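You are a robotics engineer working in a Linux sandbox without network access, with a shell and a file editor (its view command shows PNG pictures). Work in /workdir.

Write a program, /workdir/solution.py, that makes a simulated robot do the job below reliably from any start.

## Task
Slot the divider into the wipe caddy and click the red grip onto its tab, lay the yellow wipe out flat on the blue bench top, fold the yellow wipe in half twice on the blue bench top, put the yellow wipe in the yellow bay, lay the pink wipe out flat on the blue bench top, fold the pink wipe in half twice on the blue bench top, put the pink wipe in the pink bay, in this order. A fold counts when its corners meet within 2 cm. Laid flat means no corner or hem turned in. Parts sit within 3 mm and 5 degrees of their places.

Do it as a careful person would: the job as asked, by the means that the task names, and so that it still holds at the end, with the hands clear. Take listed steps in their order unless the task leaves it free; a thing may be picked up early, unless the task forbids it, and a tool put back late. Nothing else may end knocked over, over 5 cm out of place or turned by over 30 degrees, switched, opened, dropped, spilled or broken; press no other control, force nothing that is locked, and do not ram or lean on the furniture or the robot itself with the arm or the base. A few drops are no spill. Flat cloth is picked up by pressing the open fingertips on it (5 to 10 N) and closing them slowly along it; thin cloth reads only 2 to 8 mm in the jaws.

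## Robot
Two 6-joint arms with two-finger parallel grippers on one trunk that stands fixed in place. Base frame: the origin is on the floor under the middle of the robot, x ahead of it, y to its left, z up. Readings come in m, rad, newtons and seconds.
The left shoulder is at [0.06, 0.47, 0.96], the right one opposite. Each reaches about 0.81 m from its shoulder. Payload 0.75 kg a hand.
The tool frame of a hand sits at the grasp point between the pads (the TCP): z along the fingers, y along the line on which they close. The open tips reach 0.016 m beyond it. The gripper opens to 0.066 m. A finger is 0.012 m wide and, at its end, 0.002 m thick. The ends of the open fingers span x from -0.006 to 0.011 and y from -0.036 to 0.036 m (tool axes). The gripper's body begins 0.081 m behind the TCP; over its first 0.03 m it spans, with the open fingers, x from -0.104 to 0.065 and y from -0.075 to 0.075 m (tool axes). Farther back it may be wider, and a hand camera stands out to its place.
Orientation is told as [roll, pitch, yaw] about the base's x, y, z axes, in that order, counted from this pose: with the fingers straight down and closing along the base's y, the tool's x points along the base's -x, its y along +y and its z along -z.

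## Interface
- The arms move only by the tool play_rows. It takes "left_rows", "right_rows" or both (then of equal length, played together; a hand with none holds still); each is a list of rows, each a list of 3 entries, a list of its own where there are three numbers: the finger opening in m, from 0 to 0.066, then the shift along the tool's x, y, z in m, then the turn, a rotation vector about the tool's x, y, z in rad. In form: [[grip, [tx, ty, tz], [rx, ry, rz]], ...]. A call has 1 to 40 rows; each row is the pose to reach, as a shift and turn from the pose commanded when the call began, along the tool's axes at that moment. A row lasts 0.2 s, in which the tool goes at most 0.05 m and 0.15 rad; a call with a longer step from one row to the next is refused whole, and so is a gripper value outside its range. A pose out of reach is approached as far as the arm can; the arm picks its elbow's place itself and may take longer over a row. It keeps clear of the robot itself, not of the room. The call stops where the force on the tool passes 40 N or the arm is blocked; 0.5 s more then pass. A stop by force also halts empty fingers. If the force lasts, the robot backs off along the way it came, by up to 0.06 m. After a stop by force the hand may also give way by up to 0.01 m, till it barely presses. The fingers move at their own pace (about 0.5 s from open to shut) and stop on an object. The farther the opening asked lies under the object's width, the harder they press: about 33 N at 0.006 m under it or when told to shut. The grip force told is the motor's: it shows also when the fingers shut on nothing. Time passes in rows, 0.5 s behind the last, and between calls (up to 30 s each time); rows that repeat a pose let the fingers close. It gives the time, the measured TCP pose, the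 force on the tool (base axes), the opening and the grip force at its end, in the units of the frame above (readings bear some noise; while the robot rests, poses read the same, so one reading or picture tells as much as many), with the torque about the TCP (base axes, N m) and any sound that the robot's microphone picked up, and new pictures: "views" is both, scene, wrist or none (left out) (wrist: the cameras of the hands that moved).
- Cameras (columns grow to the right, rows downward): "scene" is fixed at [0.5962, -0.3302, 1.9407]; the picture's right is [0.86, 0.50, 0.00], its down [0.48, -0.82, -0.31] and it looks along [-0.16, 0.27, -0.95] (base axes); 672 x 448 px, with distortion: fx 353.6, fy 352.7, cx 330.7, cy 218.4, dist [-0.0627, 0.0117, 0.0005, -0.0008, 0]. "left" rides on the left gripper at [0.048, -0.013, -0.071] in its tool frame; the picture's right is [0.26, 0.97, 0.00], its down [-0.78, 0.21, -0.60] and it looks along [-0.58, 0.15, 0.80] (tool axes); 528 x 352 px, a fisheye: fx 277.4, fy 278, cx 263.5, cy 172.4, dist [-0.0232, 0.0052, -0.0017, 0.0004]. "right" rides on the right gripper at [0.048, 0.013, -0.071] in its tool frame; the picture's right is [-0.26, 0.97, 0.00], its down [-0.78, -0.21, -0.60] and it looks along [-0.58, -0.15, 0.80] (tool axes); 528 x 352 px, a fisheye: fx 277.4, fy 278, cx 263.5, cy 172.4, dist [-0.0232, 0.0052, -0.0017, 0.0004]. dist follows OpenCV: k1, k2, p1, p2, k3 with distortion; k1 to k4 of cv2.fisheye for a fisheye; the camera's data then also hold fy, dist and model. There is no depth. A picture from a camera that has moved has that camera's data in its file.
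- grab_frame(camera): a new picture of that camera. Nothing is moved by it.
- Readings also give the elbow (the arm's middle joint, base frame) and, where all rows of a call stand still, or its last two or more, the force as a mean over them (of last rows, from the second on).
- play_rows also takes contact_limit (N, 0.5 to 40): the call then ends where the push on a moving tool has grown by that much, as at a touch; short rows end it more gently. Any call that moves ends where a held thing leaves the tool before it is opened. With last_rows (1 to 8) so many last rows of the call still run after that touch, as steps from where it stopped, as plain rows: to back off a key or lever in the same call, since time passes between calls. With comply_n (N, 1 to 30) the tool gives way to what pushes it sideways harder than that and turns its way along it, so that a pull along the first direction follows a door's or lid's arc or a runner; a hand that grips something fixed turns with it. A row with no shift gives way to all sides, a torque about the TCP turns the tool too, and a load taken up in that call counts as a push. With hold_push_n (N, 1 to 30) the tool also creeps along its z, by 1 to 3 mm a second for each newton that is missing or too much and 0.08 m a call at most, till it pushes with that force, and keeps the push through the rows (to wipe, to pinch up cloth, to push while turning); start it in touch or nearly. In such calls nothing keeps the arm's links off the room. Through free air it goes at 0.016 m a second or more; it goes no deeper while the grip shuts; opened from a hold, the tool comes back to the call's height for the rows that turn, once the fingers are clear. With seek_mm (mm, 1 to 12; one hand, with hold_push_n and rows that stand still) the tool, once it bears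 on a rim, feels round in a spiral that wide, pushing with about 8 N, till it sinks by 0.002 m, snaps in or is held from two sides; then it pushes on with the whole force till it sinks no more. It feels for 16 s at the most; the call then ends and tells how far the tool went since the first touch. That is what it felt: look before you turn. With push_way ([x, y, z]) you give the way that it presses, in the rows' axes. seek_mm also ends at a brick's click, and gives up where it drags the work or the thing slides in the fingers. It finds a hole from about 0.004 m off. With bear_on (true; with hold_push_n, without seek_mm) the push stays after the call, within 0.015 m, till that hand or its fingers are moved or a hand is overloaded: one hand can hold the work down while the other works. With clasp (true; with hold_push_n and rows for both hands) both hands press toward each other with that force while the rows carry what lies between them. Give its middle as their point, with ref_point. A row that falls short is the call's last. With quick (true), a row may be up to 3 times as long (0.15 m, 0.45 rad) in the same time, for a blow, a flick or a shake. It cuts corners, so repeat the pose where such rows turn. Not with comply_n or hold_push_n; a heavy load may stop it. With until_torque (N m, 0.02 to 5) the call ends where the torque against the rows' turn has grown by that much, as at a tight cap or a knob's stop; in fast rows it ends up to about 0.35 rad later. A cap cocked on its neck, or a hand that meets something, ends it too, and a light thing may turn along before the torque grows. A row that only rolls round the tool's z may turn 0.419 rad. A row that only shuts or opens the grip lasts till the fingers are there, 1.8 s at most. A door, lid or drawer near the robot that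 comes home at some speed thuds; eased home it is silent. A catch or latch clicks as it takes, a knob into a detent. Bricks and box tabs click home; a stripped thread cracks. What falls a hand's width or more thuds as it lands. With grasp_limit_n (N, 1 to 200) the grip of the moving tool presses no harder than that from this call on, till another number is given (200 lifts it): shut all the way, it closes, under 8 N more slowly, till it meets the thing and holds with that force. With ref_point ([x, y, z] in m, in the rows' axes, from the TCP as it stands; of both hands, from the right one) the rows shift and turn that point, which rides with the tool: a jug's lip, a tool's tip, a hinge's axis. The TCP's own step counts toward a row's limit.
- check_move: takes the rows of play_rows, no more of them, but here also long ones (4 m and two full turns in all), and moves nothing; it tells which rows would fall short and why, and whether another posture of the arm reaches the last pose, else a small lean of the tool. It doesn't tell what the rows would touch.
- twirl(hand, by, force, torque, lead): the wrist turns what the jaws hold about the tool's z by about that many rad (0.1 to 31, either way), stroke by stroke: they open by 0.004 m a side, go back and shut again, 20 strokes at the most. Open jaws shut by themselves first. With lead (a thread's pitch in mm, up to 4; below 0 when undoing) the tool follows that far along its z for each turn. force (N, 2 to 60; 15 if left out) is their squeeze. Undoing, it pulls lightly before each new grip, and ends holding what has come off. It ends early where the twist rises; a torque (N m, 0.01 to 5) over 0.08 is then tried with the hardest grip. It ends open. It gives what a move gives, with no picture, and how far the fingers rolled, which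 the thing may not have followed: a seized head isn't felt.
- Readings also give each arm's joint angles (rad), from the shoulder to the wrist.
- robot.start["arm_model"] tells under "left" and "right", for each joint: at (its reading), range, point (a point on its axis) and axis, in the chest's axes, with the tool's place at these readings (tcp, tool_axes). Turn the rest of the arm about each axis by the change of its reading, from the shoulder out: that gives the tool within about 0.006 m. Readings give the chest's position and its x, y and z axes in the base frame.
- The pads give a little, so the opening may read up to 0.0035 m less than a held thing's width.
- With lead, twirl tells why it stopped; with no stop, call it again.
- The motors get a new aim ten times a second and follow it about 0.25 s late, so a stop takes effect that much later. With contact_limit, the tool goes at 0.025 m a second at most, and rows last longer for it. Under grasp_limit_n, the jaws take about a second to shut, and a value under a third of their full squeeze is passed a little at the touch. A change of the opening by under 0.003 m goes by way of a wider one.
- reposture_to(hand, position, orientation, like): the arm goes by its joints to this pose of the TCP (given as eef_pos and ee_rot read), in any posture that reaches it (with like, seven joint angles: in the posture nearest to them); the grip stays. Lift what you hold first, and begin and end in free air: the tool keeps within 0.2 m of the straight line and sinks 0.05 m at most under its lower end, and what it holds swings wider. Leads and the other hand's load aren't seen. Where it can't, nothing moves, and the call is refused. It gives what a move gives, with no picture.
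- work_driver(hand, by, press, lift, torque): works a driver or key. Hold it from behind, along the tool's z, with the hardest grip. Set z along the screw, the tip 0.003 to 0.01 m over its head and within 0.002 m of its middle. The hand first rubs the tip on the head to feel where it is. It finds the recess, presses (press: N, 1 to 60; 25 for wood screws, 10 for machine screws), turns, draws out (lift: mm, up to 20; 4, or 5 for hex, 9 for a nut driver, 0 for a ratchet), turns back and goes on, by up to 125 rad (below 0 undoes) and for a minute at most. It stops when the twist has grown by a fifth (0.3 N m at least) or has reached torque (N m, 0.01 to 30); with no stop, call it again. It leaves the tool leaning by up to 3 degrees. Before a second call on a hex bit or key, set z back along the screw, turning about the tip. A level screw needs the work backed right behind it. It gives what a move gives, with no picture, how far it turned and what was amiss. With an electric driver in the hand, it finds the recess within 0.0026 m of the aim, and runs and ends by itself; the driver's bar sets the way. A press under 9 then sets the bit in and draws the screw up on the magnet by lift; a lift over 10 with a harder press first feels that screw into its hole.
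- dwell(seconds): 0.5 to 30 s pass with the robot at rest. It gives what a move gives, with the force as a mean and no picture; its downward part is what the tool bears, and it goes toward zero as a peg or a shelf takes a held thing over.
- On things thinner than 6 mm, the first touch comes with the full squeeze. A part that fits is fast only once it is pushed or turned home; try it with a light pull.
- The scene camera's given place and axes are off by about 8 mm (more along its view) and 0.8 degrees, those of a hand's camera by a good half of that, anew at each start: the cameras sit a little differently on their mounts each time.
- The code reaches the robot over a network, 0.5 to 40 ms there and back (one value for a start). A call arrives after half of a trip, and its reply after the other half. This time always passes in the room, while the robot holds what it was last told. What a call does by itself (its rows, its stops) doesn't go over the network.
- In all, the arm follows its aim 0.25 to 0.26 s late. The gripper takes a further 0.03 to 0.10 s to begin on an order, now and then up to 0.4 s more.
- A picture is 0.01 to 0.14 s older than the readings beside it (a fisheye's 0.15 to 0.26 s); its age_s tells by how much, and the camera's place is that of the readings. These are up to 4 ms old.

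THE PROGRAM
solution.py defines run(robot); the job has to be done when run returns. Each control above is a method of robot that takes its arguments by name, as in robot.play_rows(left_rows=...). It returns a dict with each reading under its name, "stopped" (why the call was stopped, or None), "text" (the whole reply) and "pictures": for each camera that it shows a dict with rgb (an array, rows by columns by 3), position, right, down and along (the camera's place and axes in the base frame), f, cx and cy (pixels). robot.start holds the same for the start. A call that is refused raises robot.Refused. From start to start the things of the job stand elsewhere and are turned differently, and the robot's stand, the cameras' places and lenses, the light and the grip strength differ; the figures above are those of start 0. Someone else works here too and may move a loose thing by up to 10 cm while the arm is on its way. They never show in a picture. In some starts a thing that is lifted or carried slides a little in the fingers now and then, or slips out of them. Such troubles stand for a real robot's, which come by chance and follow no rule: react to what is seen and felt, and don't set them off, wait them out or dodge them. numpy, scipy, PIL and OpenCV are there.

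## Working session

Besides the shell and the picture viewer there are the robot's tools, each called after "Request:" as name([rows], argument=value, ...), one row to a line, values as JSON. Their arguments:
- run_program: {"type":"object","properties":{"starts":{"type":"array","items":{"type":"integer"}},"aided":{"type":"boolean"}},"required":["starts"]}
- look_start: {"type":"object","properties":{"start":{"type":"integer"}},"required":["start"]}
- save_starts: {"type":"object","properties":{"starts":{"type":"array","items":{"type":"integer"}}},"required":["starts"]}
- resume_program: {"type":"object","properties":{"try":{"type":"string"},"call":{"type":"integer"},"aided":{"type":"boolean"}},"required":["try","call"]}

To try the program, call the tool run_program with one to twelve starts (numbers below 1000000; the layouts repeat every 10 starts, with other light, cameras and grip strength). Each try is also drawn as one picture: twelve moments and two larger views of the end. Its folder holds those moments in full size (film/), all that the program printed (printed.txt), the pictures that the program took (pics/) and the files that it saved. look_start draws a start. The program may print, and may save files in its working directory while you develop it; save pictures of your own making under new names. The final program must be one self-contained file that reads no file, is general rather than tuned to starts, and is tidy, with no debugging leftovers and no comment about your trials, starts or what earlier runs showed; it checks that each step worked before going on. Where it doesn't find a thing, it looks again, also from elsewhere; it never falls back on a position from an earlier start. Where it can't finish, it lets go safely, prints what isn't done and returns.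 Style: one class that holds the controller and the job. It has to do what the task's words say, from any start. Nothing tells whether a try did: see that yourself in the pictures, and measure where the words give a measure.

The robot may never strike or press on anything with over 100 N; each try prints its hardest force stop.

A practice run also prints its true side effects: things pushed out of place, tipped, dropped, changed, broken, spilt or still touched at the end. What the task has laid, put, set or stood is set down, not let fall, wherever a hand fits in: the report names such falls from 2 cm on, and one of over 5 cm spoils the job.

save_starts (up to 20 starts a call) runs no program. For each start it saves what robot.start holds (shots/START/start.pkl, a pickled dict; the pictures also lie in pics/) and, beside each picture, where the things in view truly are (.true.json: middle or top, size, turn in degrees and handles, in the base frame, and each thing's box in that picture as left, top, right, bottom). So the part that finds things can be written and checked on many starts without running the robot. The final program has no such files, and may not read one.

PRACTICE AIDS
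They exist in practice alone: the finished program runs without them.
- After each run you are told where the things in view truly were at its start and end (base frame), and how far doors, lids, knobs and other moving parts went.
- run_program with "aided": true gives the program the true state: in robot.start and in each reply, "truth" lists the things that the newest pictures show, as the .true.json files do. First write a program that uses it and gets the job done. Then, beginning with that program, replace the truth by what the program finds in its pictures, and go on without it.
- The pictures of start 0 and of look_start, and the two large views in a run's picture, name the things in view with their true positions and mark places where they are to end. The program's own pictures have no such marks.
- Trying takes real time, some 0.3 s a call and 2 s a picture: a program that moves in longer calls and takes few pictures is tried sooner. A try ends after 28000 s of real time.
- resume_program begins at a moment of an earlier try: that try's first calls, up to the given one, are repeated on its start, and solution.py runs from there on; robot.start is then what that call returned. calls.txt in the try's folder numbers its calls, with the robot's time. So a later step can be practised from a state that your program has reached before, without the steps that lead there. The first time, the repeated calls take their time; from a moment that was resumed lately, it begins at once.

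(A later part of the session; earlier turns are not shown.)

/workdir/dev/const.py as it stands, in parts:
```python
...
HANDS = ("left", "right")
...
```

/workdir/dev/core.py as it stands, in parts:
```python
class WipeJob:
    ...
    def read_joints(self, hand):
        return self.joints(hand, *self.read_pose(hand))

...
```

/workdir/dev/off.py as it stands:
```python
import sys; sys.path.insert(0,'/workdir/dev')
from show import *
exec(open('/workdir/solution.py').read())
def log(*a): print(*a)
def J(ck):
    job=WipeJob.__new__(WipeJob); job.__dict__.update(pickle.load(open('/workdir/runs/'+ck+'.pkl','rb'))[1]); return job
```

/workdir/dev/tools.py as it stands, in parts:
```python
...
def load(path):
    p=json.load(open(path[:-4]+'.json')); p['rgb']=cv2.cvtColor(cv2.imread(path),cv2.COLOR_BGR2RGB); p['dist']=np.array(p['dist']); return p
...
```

Request:
resume_program(try="018_start3", call=225, aided=true)

```text
start 3: the program crashed; ended at 420 s after 16 calls; force stops 0; side effects: none; picture: runs/019_start3/film.png
truly, at the start (base frame, m): divider middle [0.585, -0.442, 0.779], turned 3.0 degrees; red grip middle [0.467, -0.509, 0.751], turned -137.0 degrees; yellow wipe middle [0.337, 0.394, 0.761], its own corners [[0.308, 0.498, 0.745], [0.342, 0.421, 0.745], [0.436, 0.345, 0.774], [0.25, 0.382, 0.745]], 28% lying open; blue bench top top [0.51, 0.05, 0.74], turned -90.0 degrees; yellow bay top [0.355, -0.25, 0.744], turned -90.0 degrees; pink wipe middle [0.569, 0.413, 0.765], its own corners [[0.592, 0.491, 0.742], [0.534, 0.413, 0.741], [0.508, 0.288, 0.745], [0.679, 0.44, 0.755]], 29% lying open; pink bay top [0.555, -0.25, 0.744], turned -90.0 degrees; white wash tray middle [0.34, 0.378, 0.752], turned -99.0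 degrees; wipe caddy middle [0.455, -0.25, 0.76], turned -90.0 degrees; black wash tray middle [0.593, 0.298, 0.752], turned -84.0 degrees
truly, at the end (base frame, m): divider middle [0.585, -0.442, 0.779], turned 3.0 degrees; red grip middle [0.467, -0.509, 0.751], turned -137.0 degrees; yellow wipe middle [0.346, 0.056, 0.744], its own corners [[0.437, -0.084, 0.741], [0.259, -0.077, 0.765], [0.209, 0.145, 0.753], [0.428, 0.155, 0.741]], 71% lying open; blue bench top top [0.51, 0.05, 0.74], turned -90.0 degrees; yellow bay top [0.355, -0.25, 0.744], turned -90.0 degrees; pink wipe middle [0.58, 0.44, 0.764], its own corners [[0.587, 0.522, 0.741], [0.544, 0.439, 0.741], [0.524, 0.313, 0.745], [0.704, 0.473, 0.747]], 32% lying open; pink bay top [0.555, -0.25, 0.744], turned -90.0 degrees
Traceback (most recent call last):
  File "solution.py", line 1024, in run
    watch(job, 'right', low + 0.05 * UP, b, 0.25, 1.2)
    ~~~~~^^^^^^^^^^^^^^^^^^^^^^^^^^^^^^^^^^^^^^^^^^^^^
  File "solution.py", line 1008, in watch
    assert job.reaches(h, pos, axes), (pos, job.joints(h, pos, axes))
           ~~~~~~~~~~~^^^^^^^^^^^^^^
AssertionError: (array([ 0.3245, -0.2113,  0.859 ]), array([ 0.7516,  0.4956,  2.5177,  3.093 ,  1.0718, -3.1349]))
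```

```bash
cd /workdir; r=$(ls -t runs | head -1); cat runs/$r/log.txt; rm v/m.png; ONLY=w python3 dev/show.py $r 3 0.7 226-
```

```text
[226 399s 1r] yellow [[0.437, -0.084, 0.741], [0.257, -0.077, 0.764], [0.233, 0.158, 0.767], [0.431, 0.151, 0.741]] 0.72 0.771
[232 410s 11r] catch left in 0.030 gap 0.008 tilt 0.07: err [0.9 0.2 0.6] real tilt 0.071 lean 0.07 F [4.0, -1.5, 13.3] open 0.0 0.0
[234 415s 14r] yellow [[0.437, -0.084, 0.741], [0.259, -0.077, 0.765], [0.209, 0.145, 0.753], [0.428, 0.155, 0.741]] 0.71 0.766
[236 416s 15r] yellow [[0.437, -0.084, 0.741], [0.259, -0.077, 0.765], [0.209, 0.145, 0.753], [0.428, 0.155, 0.741]] 0.71 0.766
[238 417s 16r] yellow [[0.437, -0.084, 0.741], [0.259, -0.077, 0.765], [0.209, 0.145, 0.753], [0.428, 0.155, 0.741]] 0.71 0.766
[240 419s 17r] yellow [[0.437, -0.084, 0.741], [0.259, -0.077, 0.765], [0.209, 0.145, 0.753], [0.428, 0.155, 0.741]] 0.71 0.766Traceback (most recent call last):
  File "/workdir/dev/show.py", line 32, in <module>
    mont(ims,cols,'/workdir/v/m.png',scale)
    ~~~~^^^^^^^^^^^^^^^^^^^^^^^^^^^^^^^^^^^
  File "/workdir/mont.py", line 5, in mont
    h=max(i.shape[0] for i in ims); w=max(i.shape[1] for i in ims)
ValueError: max() iterable argument is empty
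```

View /workdir/v/m.png

```text
The path /workdir/v/m.png does not exist. Please provide a valid path.
```

```bash
cd /workdir; python3 - <<'EOF'
exec(open('/workdir/dev/off.py').read())
L=pickle.load(open('runs/005_start0/log.pkl','rb'))
job=J('018_start3/ck_225')
for h in HANDS:
    A=[];B=[]
    for e in L:
        if e['h']==h:
            job.reply=e['last']; A.append(job.read_joints(h)); B.append(np.array(e['last'][h+'_joint angles'])[[0,1,3,4,5,6]])
    A,B=np.array(A),np.array(B)
    print(h,[np.polyfit(B[:,k],A[:,k],1).round(4).tolist() for k in range(6)], [np.std(A[:,k]-np.polyval(np.polyfit(B[:,k],A[:,k],1),B[:,k])).round(4) for k in range(6)])
EOF
```

```text
left [[-0.9992, -0.0009], [1.0022, 0.1943], [1.0016, -0.1983], [-1.0023, 0.0003], [0.9973, 0.002], [-0.9991, -0.0009]] [np.float64(0.0003), np.float64(0.0001), np.float64(0.0005), np.float64(0.0009), np.float64(0.0004), np.float64(0.0008)]
right [[0.9999, 0.0003], [1.001, 0.1947], [0.9992, -0.1936], [1.0043, -0.0005], [0.9974, 0.0024], [1.0005, 0.0008]] [np.float64(0.0007), np.float64(0.0008), np.float64(0.001), np.float64(0.0009), np.float64(0.0011), np.float64(0.0011)]
```

```bash
cd /workdir; ls; ls dev; wc -l dev/*.py; cat build.sh; cat dev/const.py dev/geo.py
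```

```text
build.sh
dev
mont.py
pics
resume.txt
runs
shots
solution.py
start0
v
base.py
cloth.py
const.py
core.py
exp1.py
exp2.py
exp3.py
exp4.py
expb.py
geo.py
harness.py
off.py
sheet.py
show.py
t_cam.py
t_err.py
t_err2.py
t_err3.py
t_err4.py
t_finger.py
t_k.py
t_lag.py
tools.py
vis.py
   31 dev/base.py
   73 dev/cloth.py
   55 dev/const.py
  383 dev/core.py
   56 dev/exp1.py
   50 dev/exp2.py
   25 dev/exp3.py
   32 dev/exp4.py
   61 dev/expb.py
  109 dev/geo.py
   72 dev/harness.py
    6 dev/off.py
   23 dev/sheet.py
   32 dev/show.py
   38 dev/t_cam.py
   12 dev/t_err.py
   28 dev/t_err2.py
   20 dev/t_err3.py
   27 dev/t_err4.py
   39 dev/t_finger.py
   17 dev/t_k.py
   20 dev/t_lag.py
   18 dev/tools.py
  257 dev/vis.py
 1484 total
#!/bin/bash
cd /workdir/dev; cat const.py geo.py vis.py "$@" > ../solution.py; python3 -c "import ast;ast.parse(open('/workdir/solution.py').read())"
"""Fits a divider and its grip into a wipe caddy, then spreads, folds and stows two wipes.

The arms first calibrate themselves on the bench and the caddy. From then on all poses are
true poses in the base frame, in metres and radians.
"""
from types import SimpleNamespace

import cv2
import numpy as np
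from scipy import ndimage
from scipy.optimize import least_squares
from scipy.spatial.transform import Rotation

HANDS = ("left", "right")
UP = np.array([0.0, 0.0, 1.0])
DOWN = np.diag([-1.0, 1.0, -1.0])

# The arms. Joints: base, shoulder, elbow, forearm roll, wrist, tool roll.
REACH_MARGIN = 0.016
SAG = np.array([0.0, 0.015, 0.010, 0.0, 0.001, 0.0])
STICTION = np.array([0.003, 0.009, 0.008, 0.0015, 0.002, 0.004])
STIFFNESS = np.array([250.0, 250.0, 250.0, 80.0, 80.0, 50.0])
OPEN = 0.066
TIP = 0.016
# Straight edges of a finger (tool axes, y from its pad): one end, the other end, the way out.
FINGER_EDGES = np.array([[[-0.0021, 0.0, TIP], [-0.0146, 0.0034, -0.019], [-1, -1, 0]],
                         [[0.0075, 0.0, TIP], [-0.0021, 0.0, TIP], [0, -1, 1]],
                         [[0.0075, 0.0022, TIP], [0.0116, 0.0108, -0.004], [1, 1, 0]]])
# Balls that cover a gripper (tool axes): x, y, z and radius.
HAND_BALLS = np.array([[0, -0.04, -0.05, 0.025], [0, 0.04, -0.05, 0.025], [0, -0.05, -0.09, 0.032],
                       [0, 0.05, -0.09, 0.032], [-0.08, 0, -0.105, 0.034], [0.04, 0, -0.09, 0.032],
                       [0, 0, -0.145, 0.045], [0, 0, -0.2, 0.045]])
PLATFORM_X, PLATFORM_Z = 0.16, 0.83

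# The things. The caddy's own x runs from the yellow bay to the pink one.
BENCH_Z = 0.74
BENCH_SIZE = (0.59, 1.29)
CADDY_SIZE = (0.40, 0.20)
CADDY_FLOOR = BENCH_Z + 0.004
CADDY_RIM = BENCH_Z + 0.04
LABEL_SIZE = (0.05, 0.13)
LABEL_X = {"yellow": -0.07, "pink": 0.13}
BAY_X = {"yellow": -0.10, "pink": 0.10}
WIPE = 0.25
PINCH_WIDTH = 0.05
PINCH_PUSH = 7.0

# The level map onto which pictures are drawn: its corner, its cells and their size.
MAP_CORNER = np.array([0.05, -0.80])
MAP_SHAPE = (450, 850)
CELL = 0.002


class Trouble(Exception):
    """A step could not be done."""


# ---------------------------------------------------------------- geometry

def unit(v):
    v = np.asarray(v, float)
    return v / max(np.linalg.norm(v), 1e-12)


def wrap(angle, period=2 * np.pi):
    return (angle + period / 2) % period - period / 2


def heading(v):
    return float(np.arctan2(v[1], v[0]))


def way(angle):
    return np.array([np.cos(angle), np.sin(angle), 0.0])


def at(xy, z):
    return np.array([xy[0], xy[1], z], float)


def between(rows, steps):
    """Rows of a table at fractional indices."""
    return np.stack([np.interp(steps, np.arange(len(rows)), column) for column in np.transpose(rows)], -1)


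def turn(vector):
    return cv2.Rodrigues(np.asarray(vector, float))[0]


def turn_of(matrix):
    return Rotation.from_matrix(matrix).as_rotvec()


def rot_z(a):
    c, s = np.cos(a), np.sin(a)
    return np.array([[c, -s, 0], [s, c, 0], [0, 0, 1.0]])


def rot_y(a):
    c, s = np.cos(a), np.sin(a)
    return np.array([[c, 0, s], [0, 1.0, 0], [-s, 0, c]])


def attitude(yaw, lean=0.0, toward=None):
    """Tool axes: turned by yaw, the fingertips leaning from straight down toward a heading."""
    toward = yaw if toward is None else toward
    return turn(lean * way(toward - np.pi / 2)) @ rot_z(yaw) @ DOWN


def from_rpy(angles):
    return Rotation.from_euler("xyz", angles).as_matrix() @ DOWN


def to_rpy(axes):
    return Rotation.from_matrix(axes @ DOWN).as_euler("xyz")


def camera_of(picture):
    """A picture's place and axes (columns: right, down, along)."""
    axes = np.column_stack([picture["right"], picture["down"], picture["along"]])
    u, _, vt = np.linalg.svd(axes)
    return np.array(picture["position"], float), u @ vt


def to_pixels(lens, local):
    """Pixels of points that are given in the camera's own axes."""
    local = np.asarray(local, float)
    x, y, z = local[..., 0], local[..., 1], local[..., 2]
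    k = lens["dist"]
    if lens["model"] == "fisheye":
        r = np.hypot(x, y) + 1e-12
        t = np.arctan2(r, z)
        t2 = np.minimum(t * t, 2.5)
        scale = t * (1 + t2 * (k[0] + t2 * (k[1] + t2 * (k[2] + t2 * k[3])))) / r
        u, v = x * scale, y * scale
    else:
        z = np.maximum(z, 1e-6)
        x, y = x / z, y / z
        r2 = np.minimum(x * x + y * y, 2.5)
        scale = 1 + r2 * (k[0] + r2 * (k[1] + r2 * k[4]))
        u = x * scale + 2 * k[2] * x * y + k[3] * (r2 + 2 * x * x)
        v = y * scale + k[2] * (r2 + 2 * y * y) + 2 * k[3] * x * y
    return np.stack([lens["f"] * u + lens["cx"], lens["fy"] * v + lens["cy"]], -1)


def to_rays(lens, pixels):
    """Unit rays of pixels, in the camera's own axes."""
    pixels = np.asarray(pixels, float)
    flat = pixels.reshape(-1, 2)
    k = np.asarray(lens["dist"], float)
    if lens["model"] == "fisheye":
        xy = (flat - [lens["cx"], lens["cy"]]) / [lens["f"], lens["fy"]]
        r = np.linalg.norm(xy, axis=1) + 1e-12
        t = r.copy()
        for _ in range(6):
            t2 = t * t
            t = r / (1 + t2 * (k[0] + t2 * (k[1] + t2 * (k[2] + t2 * k[3]))))
        rays = np.column_stack([xy * (np.sin(t) / r)[:, None], np.cos(t)])
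    else:
        matrix = np.array([[lens["f"], 0, lens["cx"]], [0, lens["fy"], lens["cy"]], [0, 0, 1.0]])
        xy = cv2.undistortPoints(flat[:, None], matrix, k)[:, 0]
        rays = np.column_stack([xy, np.ones(len(xy))])
        rays /= np.linalg.norm(rays, axis=1, keepdims=True)
    return rays.reshape(pixels.shape[:-1] + (3,))
```

```bash
cd /workdir; cat dev/core.py
```

```text
class WipeJob:
    """The controller of both arms, and the job."""

    def __init__(self, robot):
        self.robot = robot
        self.reply = start = robot.start
        points = {hand: np.array(start["arm_model"][hand]["point"]) for hand in HANDS}
        self.shoulder = {hand: start["chest position"] + points[hand][1] for hand in HANDS}
        chain = np.vstack([points["left"][[1, 3, 5]], start["arm_model"]["left"]["tcp"]])
        self.links = np.linalg.norm(np.diff(chain, axis=0), axis=1)
        self.offset = {hand: np.zeros(6) for hand in HANDS}
        self.lag = {hand: SAG.copy() for hand in HANDS}
        self.goal = {hand: self.read_joints(hand) for hand in HANDS}
        self.grip = {hand: OPEN for hand in HANDS}
        self.push = {hand: 0.0 for hand in HANDS}
        self.mount = {}
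        for hand in HANDS:
            position, axes = self.read_pose(hand)
            place, camera = camera_of(start["pictures"][hand])
            self.mount[hand] = axes.T @ (place - position), axes.T @ camera
        self.scene_pose = camera_of(start["pictures"]["scene"])
        self.caddy = self.bench = None

    # ------------------------------------------------------------ kinematics

    def joints(self, hand, position, axes):
        """Joint angles for a tool pose; a pose out of reach gives the nearest that is not."""
        upper, fore, tool = self.links
        wrist = position - tool * axes[:, 2] - self.shoulder[hand]
        span = min(np.linalg.norm(wrist), upper + fore - 0.003)
        slope = np.arctan2(np.hypot(wrist[0], wrist[1]), wrist[2])
        lift = slope - np.arccos((upper ** 2 + span ** 2 - fore ** 2) / (2 * upper * span))
        forearm = slope + np.arccos((fore ** 2 + span ** 2 - upper ** 2) / (2 * fore * span))
        m = (rot_z(heading(wrist)) @ rot_y(forearm)).T @ axes
        return np.array([heading(wrist), lift, forearm - lift, np.arctan2(m[1, 2], m[0, 2]),
                         np.arccos(np.clip(m[2, 2], -1, 1)), np.arctan2(m[2, 1], -m[2, 0])])

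    def forward(self, hand, q):
        upper, fore, tool = self.links
        forearm = rot_z(q[0]) @ rot_y(q[1] + q[2])
        axes = forearm @ rot_z(q[3]) @ rot_y(q[4]) @ rot_z(q[5])
        elbow = self.shoulder[hand] + upper * (rot_z(q[0]) @ rot_y(q[1]))[:, 2]
        return elbow + fore * forearm[:, 2] + tool * axes[:, 2], axes

    def reaches(self, hand, position, axes, margin=REACH_MARGIN):
        span = np.linalg.norm(position - self.links[2] * axes[:, 2] - self.shoulder[hand])
        if not 0.14 < span < self.links[0] + self.links[1] - margin:
            return False
        q = self.joints(hand, position, axes)
        return q[1] < 1.38 and abs(q[3]) < 1.7 and 0.22 < q[4] < 2.05 and abs(q[5]) < 2.9

    def read_pose(self, hand):
        return np.array(self.reply[hand + "_eef_pos"]), from_rpy(self.reply[hand + "_ee_rot"])

    def read_joints(self, hand):
        return self.joints(hand, *self.read_pose(hand))

    def pose(self, hand):
        """Where the tool truly is."""
        return self.forward(hand, self.read_joints(hand) + self.offset[hand])

    def target(self, hand):
        """Where the tool was last sent."""
        return self.forward(hand, self.goal[hand])

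    def command(self, hand, state):
        """The pose to command for a state: the joints' goal, their lag and a downward push."""
        goal, lag, push = state[:6], state[6:12], state[12]
        strain = np.zeros(6)
        if push:
            heights = [self.forward(hand, goal + step)[0][2] for step in np.vstack([np.zeros(6), 1e-5 * np.eye(6)])]
            strain = -push * (np.array(heights[1:]) - heights[0]) / 1e-5 / STIFFNESS
        return self.forward(hand, goal - self.offset[hand] - lag + strain)

    def aim(self, hand):
        """The pose that the robot holds as commanded."""
        return self.command(hand, np.r_[self.goal[hand], self.lag[hand], self.push[hand]])

    def opening(self, hand):
        return self.reply[hand + "_opening"]

    def bearing(self, hand, point):
        return heading(point - self.shoulder[hand])

    def tip(self, hand):
        """Where the fingertips were last sent."""
        position, axes = self.target(hand)
        return position + TIP * axes[:, 2]

    def yaw(self, hand):
        """The tool's turn about the upright, were it not leaning."""
        axes = self.target(hand)[1]
        tilt = np.cross(axes[:, 2], -UP)
        return heading(turn(unit(tilt) * np.arccos(np.clip(-axes[2, 2], -1, 1))) @ -axes[:, 0])

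    def stance(self, hand, tip, yaw, level=False, least=0.0):
        """The most upright pose with the fingertips at a point, or None; level keeps both equally high."""
        toward = self.bearing(hand, tip)
        if level:
            toward = yaw + np.pi * (np.cos(yaw - toward) < 0)
        for lean in np.arange(least, 0.85 if level else 1.6, 0.02):
            axes = attitude(yaw, lean, toward)
            if self.reaches(hand, tip - TIP * axes[:, 2], axes):
                return tip - TIP * axes[:, 2], axes
        return None

    def balls(self, hand, pose):
        """Middles and radii of balls that cover the gripper and the forearm."""
        q = self.joints(hand, *pose)
        forearm = (rot_z(q[0]) @ rot_y(q[1] + q[2]))[:, 2]
        middles = pose[0] + HAND_BALLS[:, :3] @ pose[1].T
        return np.vstack([middles, middles[-1] - np.outer([0.06, 0.12, 0.18], forearm)]), np.r_[HAND_BALLS[:, 3], [0.04] * 3]

    def clearance(self, poses):
        """How much room there is between the two arms, and between them and their platform."""
        balls = [self.balls(hand, pose) for hand, pose in poses.items()]
        room = min(np.min(np.hypot(*np.maximum(m[:, [0, 2]] - [PLATFORM_X, PLATFORM_Z], 0).T) - r) for m, r in balls)
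        if len(balls) == 2:
            (a, ra), (b, rb) = balls
            room = min(room, np.min(np.linalg.norm(a[:, None] - b, axis=2) - ra[:, None] - rb))
        return room

    # ------------------------------------------------------------ moving

    def lag_for(self, lag, motion):
        """The lag of the soft joints after they have been driven the given way."""
        low, high = SAG - STICTION, SAG + STICTION
        return np.where(motion > 0.0007, np.clip(lag, low - 0.012, low),
                        np.where(motion < -0.0007, np.clip(lag, high, high + 0.012), lag))

    def play(self, paths, grips=None, pushes=None, hold=0, **options):
        """Runs the hands through equally long lists of joint angles. Gives why it stopped, or None.

        grips and pushes give a hand's opening and downward force, for all rows or for each."""
        count = len(next(iter(paths.values())))
        states = {}
        for hand, path in paths.items():
            openings = np.broadcast_to((grips or {}).get(hand, self.grip[hand]), count)
            forces = np.broadcast_to((pushes or {}).get(hand, 0.0), count)
            states[hand] = [np.r_[self.goal[hand], self.lag[hand], self.push[hand], self.grip[hand]]]
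            for goal, force, opening in zip(path, forces, openings):
                last = states[hand][-1]
                states[hand].append(np.r_[goal, self.lag_for(last[6:12], goal - last[:6]), force, opening])
        steps = [0.0]
        for k in range(count):
            ends = [[self.command(hand, states[hand][k + i]) for i in (0, 1)] for hand in paths]
            parts = int(max(max(np.linalg.norm(b[0] - a[0]) / 0.046, np.linalg.norm(turn_of(a[1].T @ b[1])) / 0.14)
                            for a, b in ends)) + 1
            steps += [k + (i + 1) / parts for i in range(parts)]
        steps += [count] * hold
        for first in range(0, len(steps) - 1, 40):
            part = steps[first:first + 41]
            for hand in paths:
                origin, axes = self.aim(hand)
                rows = options[hand + "_rows"] = []
                for state in between(states[hand], part[1:]):
                    position, turned = self.command(hand, state)
                    rows.append([float(state[13]), (axes.T @ (position - origin)).tolist(),
                                 turn_of(axes.T @ turned).tolist()])
            self.reply = self.robot.play_rows(**options)
            for hand in paths:
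                self.take_up(hand, between(states[hand], np.linspace(part[0], part[-1], 200)))
            if self.reply["stopped"]:
                break
        return self.reply["stopped"]

    def take_up(self, hand, states):
        """Notes which command stands after a call that was to run through these states."""
        stopped, state = self.reply["stopped"], states[-1]
        if stopped:
            here = self.read_pose(hand)[0]
            state = min(states, key=lambda state: np.linalg.norm(self.command(hand, state)[0] - here))
            if "row's line" not in stopped:
                state = np.r_[self.read_joints(hand) + self.offset[hand], np.zeros(7), state[13]]
        self.goal[hand], self.lag[hand], self.push[hand], self.grip[hand] = state[:6], state[6:12], state[12], state[13]

    def glide(self, routes, speed=0.17, **options):
        """Moves the hands together along straight lines through equally long lists of poses."""
        poses = {hand: [self.target(hand)] + list(route) for hand, route in routes.items()}
        paths = {hand: [] for hand in routes}
        for leg in range(len(next(iter(routes.values())))):
            legs = {hand: (p[leg], p[leg + 1][0] - p[leg][0], turn_of(p[leg][1].T @ p[leg + 1][1]))
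                    for hand, p in poses.items()}
            count = int(np.ceil(max(max(np.linalg.norm(shift) / (0.2 * speed), np.linalg.norm(spin) / 0.11, 1)
                                    for _, shift, spin in legs.values()) - 0.01))
            for hand, ((position, axes), shift, spin) in legs.items():
                paths[hand] += [self.joints(hand, position + shift * t, axes @ turn(spin * t))
                                for t in np.arange(1, count + 1) / count]
        return self.play(paths, **options)

    def move(self, hand, position, axes=None, grip=None, **options):
        axes = self.target(hand)[1] if axes is None else axes
        grips = None if grip is None else {hand: grip}
        return self.glide({hand: [(np.asarray(position, float), axes)]}, grips=grips, **options)

    def shift(self, hand, by, **options):
        return self.move(hand, self.target(hand)[0] + by, **options)

    def swing(self, poses, floor=None, **options):
        """Moves the hands to their poses by their joints, dipping no lower than floor on the way."""
        ends = {hand: self.joints(hand, *pose) for hand, pose in poses.items()}
        for count in range(1, 80):
            paths, fits = {}, True
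            for hand, end in ends.items():
                way_there = [self.forward(hand, q) for q in np.linspace(self.goal[hand], end, count + 1)]
                lowest = min(way_there[0][0][2], way_there[-1][0][2]) if floor is None else floor
                way_there[1:-1] = [(at(p, max(p[2], lowest)), axes) for p, axes in way_there[1:-1]]
                fits &= all(np.linalg.norm(b[0] - a[0]) < 0.036 and np.trace(a[1].T @ b[1]) > 1 + 2 * np.cos(0.12)
                            for a, b in zip(way_there, way_there[1:]))
                paths[hand] = [self.joints(hand, *pose) for pose in way_there[1:]]
            if fits:
                break
        return self.play(paths, **options)

    def carry(self, routes, speed=0.15, **options):
        """Takes the fingertips together through equally long lists of (x, y, z, yaw), leaning as needed."""
        marks = {hand: np.vstack([np.r_[self.tip(hand), self.yaw(hand)], route]) for hand, route in routes.items()}
        for hand, table in marks.items():
            bearings = np.array([self.bearing(hand, mark[:3]) for mark in table])
            table[:, 3] = bearings + wrap(table[:, 3] - bearings)
        legs = np.max([np.maximum(np.linalg.norm(np.diff(table[:, :3], axis=0), axis=1) / (0.2 * speed),
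                                  np.abs(np.diff(table[:, 3])) / 0.12) for table in marks.values()], 0)
        counts = np.maximum(np.ceil(legs - 0.01), 1)
        steps = np.concatenate([k + np.arange(1, count + 1) / count for k, count in enumerate(counts)])
        paths = {}
        for hand, table in marks.items():
            poses = [self.stance(hand, mark[:3], mark[3]) for mark in between(table, np.r_[0, steps])]
            if any(pose is None for pose in poses):
                raise Trouble("the %s hand cannot reach" % hand)
            rest = turn_of(self.target(hand)[1] @ poses[0][1].T)
            paths[hand] = []
            for k, (position, axes) in enumerate(poses[1:]):
                eased = turn(rest * max(0, 1 - (k + 1) / 8)) @ axes
                paths[hand].append(self.joints(hand, position + TIP * (axes - eased)[:, 2], eased))
        return self.play(paths, **options)

    def set_grip(self, grips, rows=1, hold=0, **options):
        """Takes the fingers evenly to these openings, over so many rows."""
        return self.play({hand: [self.goal[hand]] * rows for hand in grips}, hold=hold, grips={
            hand: np.linspace(self.grip[hand], end, rows + 1)[1:] for hand, end in grips.items()},
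            pushes=dict(self.push), **options)

    def settle(self, hands, within=0.0007, tries=4):
        """Works the soft joints, in free air, until the tools are where they were sent."""
        for _ in range(tries):
            paths = {}
            for hand in hands:
                (position, axes), (wanted, wanted_axes) = self.pose(hand), self.target(hand)
                if np.linalg.norm(position - wanted) + 0.1 * np.linalg.norm(turn_of(axes.T @ wanted_axes)) < 2 * within:
                    continue
                error = self.goal[hand] - self.offset[hand] - self.read_joints(hand)
                lag = self.lag[hand] - np.clip(error, -0.04, 0.04)
                lag = np.where(error > 0, np.minimum(lag, SAG - STICTION - error * 0), np.maximum(lag, SAG + STICTION))
                lag = np.where(np.abs(error) > within * np.array([1.2, 1.2, 1.5, 2.5, 2.5, 4]), lag, self.lag[hand])
                self.goal[hand], paths[hand] = self.goal[hand], lag
            if not paths:
                return
            self.trim(paths)

    def trim(self, lags):
        rows = {}
        for hand, lag in lags.items():
            origin, axes = self.aim(hand)
            self.lag[hand] = lag
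            position, turned = self.aim(hand)
            rows[hand + "_rows"] = [[self.grip[hand], (axes.T @ (position - origin)).tolist(),
                                     turn_of(axes.T @ turned).tolist()]] * 2
        self.reply = self.robot.play_rows(**rows)

    def anchor(self, hand):
        """Makes the robot's command equal to the tracked one again; only in free air."""
        position, axes = self.aim(hand)
        try:
            self.reply = self.robot.reposture_to(hand=hand, position=position.tolist(), orientation=to_rpy(axes).tolist())
        except self.robot.Refused:
            self.goal[hand] = self.read_joints(hand) + self.offset[hand]

    def park_pose(self, hand):
        side = 1 if hand == "left" else -1
        return self.shoulder[hand] + [0.19, 0.08 * side, 0.08], attitude(0.4 * side)

    def park(self, hands=HANDS):
        self.swing({hand: self.park_pose(hand) for hand in hands})

    # ------------------------------------------------------------ looking

    def look(self, camera):
        """A new view with the calibrated pose of its camera; a hand should have come to rest."""
        view = make_view(self.robot.grab_frame(camera=camera)["pictures"][camera])
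        if camera == "scene":
            view.place, view.axes = self.scene_pose
        else:
            view.joints = self.read_joints(camera)
            view.place, view.axes = self.camera_pose(camera, view.joints, self.offset[camera], self.mount[camera])
        return view

    def camera_pose(self, hand, q, offset, mount):
        position, axes = self.forward(hand, q + offset)
        return position + axes @ mount[0], axes @ mount[1]

    def survey(self):
        """Finds the bench and the caddy in the scene picture."""
        for _ in range(3):
            self.park()
            view = self.look("scene")
            self.caddy = find_caddy(view)
            if self.caddy is not None:
                self.bench = find_bench(view)
                return view
            self.reply = self.robot.dwell(seconds=2)
        raise Trouble("the caddy was not found")

    def calibration_poses(self, hand):
        """Varied poses from which a hand sees the labels and the edges of the bench."""
        if hand == "right":
            spots = [(-0.10, 0.0, 0.21, 0.0, 0.0), (-0.02, -0.08, 0.15, 1.3, 0.0), (-0.14, -0.04, 0.12, 0.3, 0.3),
                     (-0.03, 0.08, 0.15, -1.3, 0.1), (-0.10, 0.22, 0.17, -0.7, 0.5)]
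        else:
            spots = [(-0.10, 0.25, 0.21, -0.9, 0.2), (-0.13, 0.16, 0.14, -0.4, 0.5), (0.02, 0.30, 0.15, -1.7, 0.3),
                     (-0.12, 0.42, 0.24, -1.1, 0.0)]
        for x, y, height, yaw, lean in spots:
            position = placed(self.caddy, [x, y, BENCH_Z + height])
            for more in np.arange(0, 0.8, 0.05):
                axes = attitude(self.caddy[2] + yaw, lean + more, self.bearing(hand, position))
                if self.reaches(hand, position, axes, 0.02):
                    yield position, axes
                    break

    def calibrate(self, scene):
        """Fits the joint offsets, the cameras' mounts and the furniture's place to pictures of it."""
        first = dict(self.mount), self.scene_pose, np.r_[self.caddy, self.bench]
        arm_spread = [0.03, 0.012, 0.012, 0.08, 0.04, 0.06] + [0.004] * 3 + [0.008] * 3
        spread = np.array(arm_spread * 2 + [0.008] * 3 + [0.012] * 3 + [0.05] * 6)
        shots = [("scene", scene)]

        def unpack(x):
            arms = {hand: (part[:6], (first[0][hand][0] + part[6:9], turn(part[9:]) @ first[0][hand][1]))
                    for hand, part in zip(HANDS, (x[:12], x[12:24]))}
            return arms, (first[1][0] + x[24:27], turn(x[27:30]) @ first[1][1]), first[2] + x[30:]

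        def misfit(x, scale):
            arms, scene_pose, furniture = unpack(x)
            errors = []
            for camera, view in shots:
                pose = scene_pose if camera == "scene" else self.camera_pose(camera, view.joints, *arms[camera])
                errors.append(furniture_misfit(view, *pose, furniture[:3], furniture[3:], view.edges)
                              * (3 if camera == "scene" else 1))
                if camera != "scene":
                    (place, axes), (seen, points, alongs) = arms[camera][1], view.fingers
                    errors.append(line_misfit(view, place, seen @ axes.T, points, alongs))
            errors = np.concatenate(errors) / scale
            return np.r_[0.3 * np.sign(errors) * np.sqrt(np.log1p(errors ** 2)), x / spread]

        def refit(x, views, rounds):
            for reach, scale in rounds:
                for camera, view in views:
                    view.edges = furniture_edges(view, self.caddy, self.bench, reach)
                    if camera != "scene":
                        view.fingers = finger_edges(view, self.mount[camera], 18 if reach > 10 else reach)
                x = least_squares(misfit, x, args=(scale,), x_scale=spread, max_nfev=6).x
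                arms, self.scene_pose, furniture = unpack(x)
                self.caddy, self.bench = furniture[:3], furniture[3:]
                for hand in HANDS:
                    self.goal[hand] = self.goal[hand] + arms[hand][0] - self.offset[hand]
                    self.offset[hand], self.mount[hand] = arms[hand]
                for camera, view in shots:
                    view.place, view.axes = self.scene_pose if camera == "scene" \
                        else self.camera_pose(camera, view.joints, *arms[camera])
            return x

        x = refit(np.zeros(36), shots, ((6, 6), (3, 2)))
        for hand in HANDS[::-1]:
            for pose in self.calibration_poses(hand):
                self.swing({hand: pose}, hold=2)
                view = self.look(hand)
                view.axes = view.axes @ best_turn(view, self.caddy, self.bench)
                shots.append((hand, view))
                x = refit(x, shots[-1:], ((14, 4), (5, 1.5)))
            self.park([hand])
        refit(x, shots, ((5, 1.5), (3, 1.0)))
        return shots
```

```bash
cd /workdir; cat dev/vis.py
```

```text
# ---------------------------------------------------------------- pictures

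def make_view(picture):
    """A picture with its camera pose and its colours, balanced on the blue of the bench."""
    rgb = cv2.GaussianBlur(picture["rgb"].astype(np.float32), (0, 0), 0.6) + 4.0
    u, v = np.log(rgb[..., 0] / rgb[..., 1]), np.log(rgb[..., 2] / rgb[..., 1])
    light = rgb.max(2)
    bench = (v - u > 0.3) & (v - u < 0.95) & (u < -0.08) & (v > 0.1) & (light > 80)
    if bench.sum() > 1500:
        u -= np.clip(np.median(u[bench]) + 0.29, -0.12, 0.12)
        v -= np.clip(np.median(v[bench]) - 0.25, -0.12, 0.12)
    place, axes = camera_of(picture)
    lit = light > 45
    return SimpleNamespace(
        lens=picture, place=place, axes=axes, rgb=rgb, light=light, u=u, v=v,
        blue=lit & (v - u > 0.3) & (u < -0.1) & (v > 0.08),
        yellow=lit & (v < -0.3) & (u > -0.15) & (u < 0.45),
        pink=lit & (u > 0.2) & (v > -0.06) & (v > 0.5 * u - 0.36),
        red=lit & (u > 0.6) & (v < 0.5 * u - 0.36))


def project(view, points):
    return to_pixels(view.lens, (np.asarray(points, float) - view.place) @ view.axes)


def rays(view, pixels):
    return to_rays(view.lens, pixels) @ view.axes.T


def on_plane(view, pixels, z):
    """Where the rays of these pixels meet the level z."""
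    d = rays(view, pixels)
    return view.place + d * ((z - view.place[2]) / np.minimum(d[..., 2], -1e-3))[..., None]


def sample(image, pixels):
    pixels = np.asarray(pixels, np.float32)
    flat = pixels.reshape(-1, 2)
    values = ndimage.map_coordinates(np.asarray(image, np.float32), [flat[:, 1], flat[:, 0]], order=1)
    return values.reshape(pixels.shape[:-1])


def in_frame(view, pixels, margin=4):
    rows, columns = view.light.shape
    u, v = pixels[..., 0], pixels[..., 1]
    return (u > margin) & (u < columns - 1 - margin) & (v > margin) & (v < rows - 1 - margin)


def rectangle(centre, length, width, yaw=0.0):
    """Corners, counter-clockwise, of a level rectangle."""
    signs = np.array([[-1, -1, 0], [1, -1, 0], [1, 1, 0], [-1, 1, 0]])
    return np.asarray(centre, float) + (signs * [length / 2, width / 2, 0]) @ rot_z(yaw).T


def outline(corners, spacing):
    """Points along a polygon, with the direction of the side and the way out at each."""
    points, alongs, outs = [], [], []
    middle = np.mean(corners, 0)
    for a, b in zip(corners, np.roll(corners, -1, 0)):
        count = max(3, int(np.linalg.norm(b - a) / spacing))
        along = unit(b - a)
        out = (a - middle) - along * ((a - middle) @ along)
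        points += [a + (b - a) * t for t in (np.arange(count) + 1) / (count + 1)]
        alongs += [along] * count
        outs += [unit(out)] * count
    return np.array(points), np.array(alongs), np.array(outs)


def find_edges(view, field, inner, outer, points, alongs, outs, reach):
    """Looks across a modelled edge for the place where field falls from inner to outer pixels.

    Gives the indices of the points for which one was found, and its pixel for each."""
    pixels = project(view, points)
    tangent = project(view, points + 0.001 * alongs) - pixels
    normal = tangent[:, ::-1] * [1, -1] / (np.linalg.norm(tangent, axis=1, keepdims=True) + 1e-9)
    normal *= np.sign(np.sum(normal * (project(view, points + 0.001 * outs) - pixels), 1))[:, None]
    steps = np.arange(-reach - 3, reach + 3.1, 0.5)
    line = pixels[:, None] + steps[None, :, None] * normal[:, None]
    values = sample(field, line)
    fall = values[:, 4:-8] - values[:, 8:-4]
    fits = (sample(inner, line[:, :-12]) > 0.5) & (sample(outer, line[:, 12:]) > 0.5) & in_frame(view, line[:, 6:-6])
    best = np.argmax(np.where(fits, fall, -1) * (1 - 0.4 * np.abs(steps[6:-6]) / reach), 1)
    found = np.flatnonzero(fits[np.arange(len(best)), best] & (best > 0) & (best < fall.shape[1] - 1)
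                           & ((points - view.place) @ view.axes[:, 2] > 0))
    left, mid, right = (fall[found, best[found] + k] for k in (-1, 0, 1))
    shift = np.clip((right - left) / (2 * np.maximum(2 * mid - left - right, 1e-6)), -2, 2)
    return found, pixels[found] + (steps[6:-6][best[found]] + 0.5 * shift)[:, None] * normal[found]


def line_misfit(view, place, seen, points, alongs):
    """How many pixels the rays that were seen pass beside their modelled lines."""
    normals = np.cross(points - place, alongs)
    return view.lens["f"] * np.sum(seen * normals, 1) / np.linalg.norm(normals, axis=1)


def map_points(cells, z=BENCH_Z):
    """Base points of map cells (row, column)."""
    xy = MAP_CORNER + np.asarray(cells, float) * CELL
    return np.concatenate([xy, np.full(xy.shape[:-1] + (1,), z)], -1)


def map_cells(points):
    return (np.asarray(points, float)[..., :2] - MAP_CORNER) / CELL


def map_at(image, points):
    return sample(image, map_cells(points)[..., ::-1])


def to_map(view, image, z=BENCH_Z):
    """An image of the view as it lies on the level z, seen from straight above."""
    pixels = project(view, map_points(np.moveaxis(np.indices(MAP_SHAPE), 0, -1), z)).astype(np.float32)
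    drawn = cv2.remap(np.asarray(image, np.float32), pixels, None, cv2.INTER_LINEAR)
    return drawn > 0.5 if image.dtype == bool else drawn


def map_polygon(corners):
    mask = np.zeros(MAP_SHAPE, np.uint8)
    cv2.fillPoly(mask, [np.int32(np.round(map_cells(corners)[:, ::-1]))], 1)
    return mask > 0


def blobs(mask, least):
    """The connected parts of a mask that have at least so many cells, the largest first."""
    _, labels, stats, _ = cv2.connectedComponentsWithStats(np.uint8(mask))
    sizes = stats[1:, cv2.CC_STAT_AREA]
    return [labels == k + 1 for k in np.argsort(-sizes) if sizes[k] >= least]


def disc(radius):
    return cv2.getStructuringElement(cv2.MORPH_ELLIPSE, (2 * radius + 1, 2 * radius + 1))


def grown(mask, radius):
    return cv2.dilate(np.uint8(mask), disc(radius)) > 0


def shrunk(mask, radius):
    return cv2.erode(np.uint8(mask), disc(radius)) > 0


def box_of(points):
    """Middle, length, width and heading of the smallest level rectangle round the points."""
    middle, (a, b), angle = cv2.minAreaRect(np.float32(points[:, :2] * 1000))
    yaw = np.radians(angle) + (0 if a >= b else np.pi / 2)
    return at(np.array(middle) / 1000, points[:, 2].mean()), max(a, b) / 1000, min(a, b) / 1000, wrap(yaw, np.pi)


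def pale_of(view, least=100):
    return (view.light > least) & ~view.blue & ~view.yellow & ~view.pink & ~view.red


# ---------------------------------------------------------------- the bench and the caddy

def find_caddy(view):
    """The caddy's x, y and heading from its two labels, or None."""
    pale = to_map(view, pale_of(view), CADDY_FLOOR)
    labels = {}
    for colour in LABEL_X:
        labels[colour] = []
        for blob in blobs(shrunk(grown(to_map(view, getattr(view, colour), CADDY_FLOOR), 4), 4), 700):
            middle, length, width, _ = box_of(map_points(np.argwhere(blob)))
            if abs(length - LABEL_SIZE[1]) < 0.02 and abs(width - LABEL_SIZE[0]) < 0.015 \
                    and pale[grown(blob, 6) & ~grown(blob, 3)].mean() > 0.7:
                labels[colour].append(middle)
    for yellow in labels["yellow"]:
        for pink in labels["pink"]:
            if abs(np.linalg.norm(pink - yellow) - (LABEL_X["pink"] - LABEL_X["yellow"])) < 0.015:
                return np.r_[(yellow - LABEL_X["yellow"] * unit(pink - yellow))[:2], heading(pink - yellow)]
    return None


def find_bench(view):
    """The bench top's x, y and heading: the rectangle that covers the blue best."""
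    blue = to_map(view, view.blue)
    score = np.float32(np.where(blue, 1.0, -0.3) * to_map(view, np.ones_like(view.blue)))
    size = tuple(int(round(side / CELL)) for side in BENCH_SIZE[::-1])
    pivot = np.argwhere(blobs(blue, 1)[0]).mean(0)[::-1]
    best = None
    for yaw in np.radians(np.arange(-20, 21, 1.0)):
        warp = cv2.getRotationMatrix2D(tuple(pivot), -np.degrees(yaw), 1.0)
        cover = cv2.boxFilter(cv2.warpAffine(score, warp, score.shape[::-1]), -1, size, borderType=cv2.BORDER_CONSTANT)
        _, top, _, where = cv2.minMaxLoc(cover)
        if best is None or top > best[0]:
            best = top, (cv2.invertAffineTransform(warp) @ [*where, 1])[::-1], yaw
    return np.r_[map_points(best[1])[:2], best[2]]


def placed(pose, points):
    """Points of a thing's own frame in the base frame; pose is x, y and heading."""
    return np.asarray(points, float) @ rot_z(pose[2]).T + at(pose, 0)


def furniture_edges(view, caddy, bench, reach, bench_too=True):
    """Edges of the labels, the caddy's rim and the bench in a view.

    Gives the rays (camera axes), their model lines (own frames) and which belong to the caddy."""
    r, g, b = np.moveaxis(view.rgb, 2, 0)
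    pale = pale_of(view)
    groups = [(g - b, view.yellow, pale, True, rectangle([LABEL_X["yellow"], 0, CADDY_FLOOR], *LABEL_SIZE), 0.007),
              (r - g, view.pink, pale, True, rectangle([LABEL_X["pink"], 0, CADDY_FLOOR], *LABEL_SIZE), 0.007),
              (r - b, pale, view.blue, True, rectangle([0, 0, CADDY_RIM], *CADDY_SIZE), 0.012),
              (b - r, view.blue, pale_of(view, 70), False, rectangle([0, 0, BENCH_Z], *BENCH_SIZE), 0.02)]
    parts = []
    for k, (field, inner, outer, on_caddy, corners, spacing) in enumerate(groups if bench_too else groups[:3]):
        pose = caddy if on_caddy else bench
        own, own_alongs, own_outs = outline(corners, spacing)
        points, alongs, outs = placed(pose, own), own_alongs @ rot_z(pose[2]).T, own_outs @ rot_z(pose[2]).T
        found, pixels = find_edges(view, field, inner, outer, points, alongs, outs, reach)
        skyline = (np.sum((points - view.place) * outs, 1)[found] > 0.01) | (k < 2)
        found, pixels = found[skyline], pixels[skyline]
        parts.append((to_rays(view.lens, pixels), own[found], own_alongs[found], np.full(len(found), on_caddy)))
    return [np.concatenate(part) for part in zip(*parts)]


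def furniture_misfit(view, place, axes, caddy, bench, edges):
    seen, own, own_alongs, on_caddy = edges
    points = np.where(on_caddy[:, None], placed(caddy, own), placed(bench, own))
    alongs = np.where(on_caddy[:, None], own_alongs @ rot_z(caddy[2]).T, own_alongs @ rot_z(bench[2]).T)
    return line_misfit(view, place, seen @ axes.T, points, alongs)


def best_turn(view, caddy, bench):
    """The small turn of a camera under which the bench and the labels show their colours best."""
    probes = []
    for mask, pose, corners, step in (
            (view.yellow, caddy, rectangle([LABEL_X["yellow"], 0, CADDY_FLOOR], *LABEL_SIZE), 0.006),
            (view.pink, caddy, rectangle([LABEL_X["pink"], 0, CADDY_FLOOR], *LABEL_SIZE), 0.006),
            (view.blue, bench, rectangle([0, 0, BENCH_Z], *BENCH_SIZE), 0.025)):
        points, _, outs = outline(corners, 2 * step)
        soft = cv2.GaussianBlur(np.float32(mask), (0, 0), 2)
        probes += [(soft, placed(pose, points + side * step * outs) - view.place, -side) for side in (-1, 1)]

    def score(vector):
        axes = view.axes @ turn(vector)
        return sum(sign * sample(soft, to_pixels(view.lens, points @ axes)).sum() for soft, points, sign in probes)

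    best = np.zeros(3)
    for step, count in ((0.025, 4), (0.01, 2)):
        steps = np.arange(-count, count + 1) * step
        best = max((best + [a, b, c] for a in steps for b in steps for c in steps), key=score)
    return turn(best)


def finger_edges(view, mount, reach):
    """Edges of the fully open fingers: the rays (camera axes) and their model lines (tool axes)."""
    lines = []
    for side in (-1, 1):
        for a, b, out in FINGER_EDGES * [1, side, 1]:
            for t in np.linspace(0.12, 0.88, 8):
                lines.append((a + (b - a) * t + [0, side * OPEN / 2, 0], unit(b - a), unit(out)))
    points, alongs, outs = np.moveaxis(np.array(lines), 1, 0)
    in_hand = SimpleNamespace(lens=view.lens, light=view.light, place=mount[0], axes=mount[1])
    found, pixels = find_edges(in_hand, -view.light, view.light < 85, view.light > 95, points, alongs, outs, reach)
    return to_rays(view.lens, pixels), points[found], alongs[found]
```

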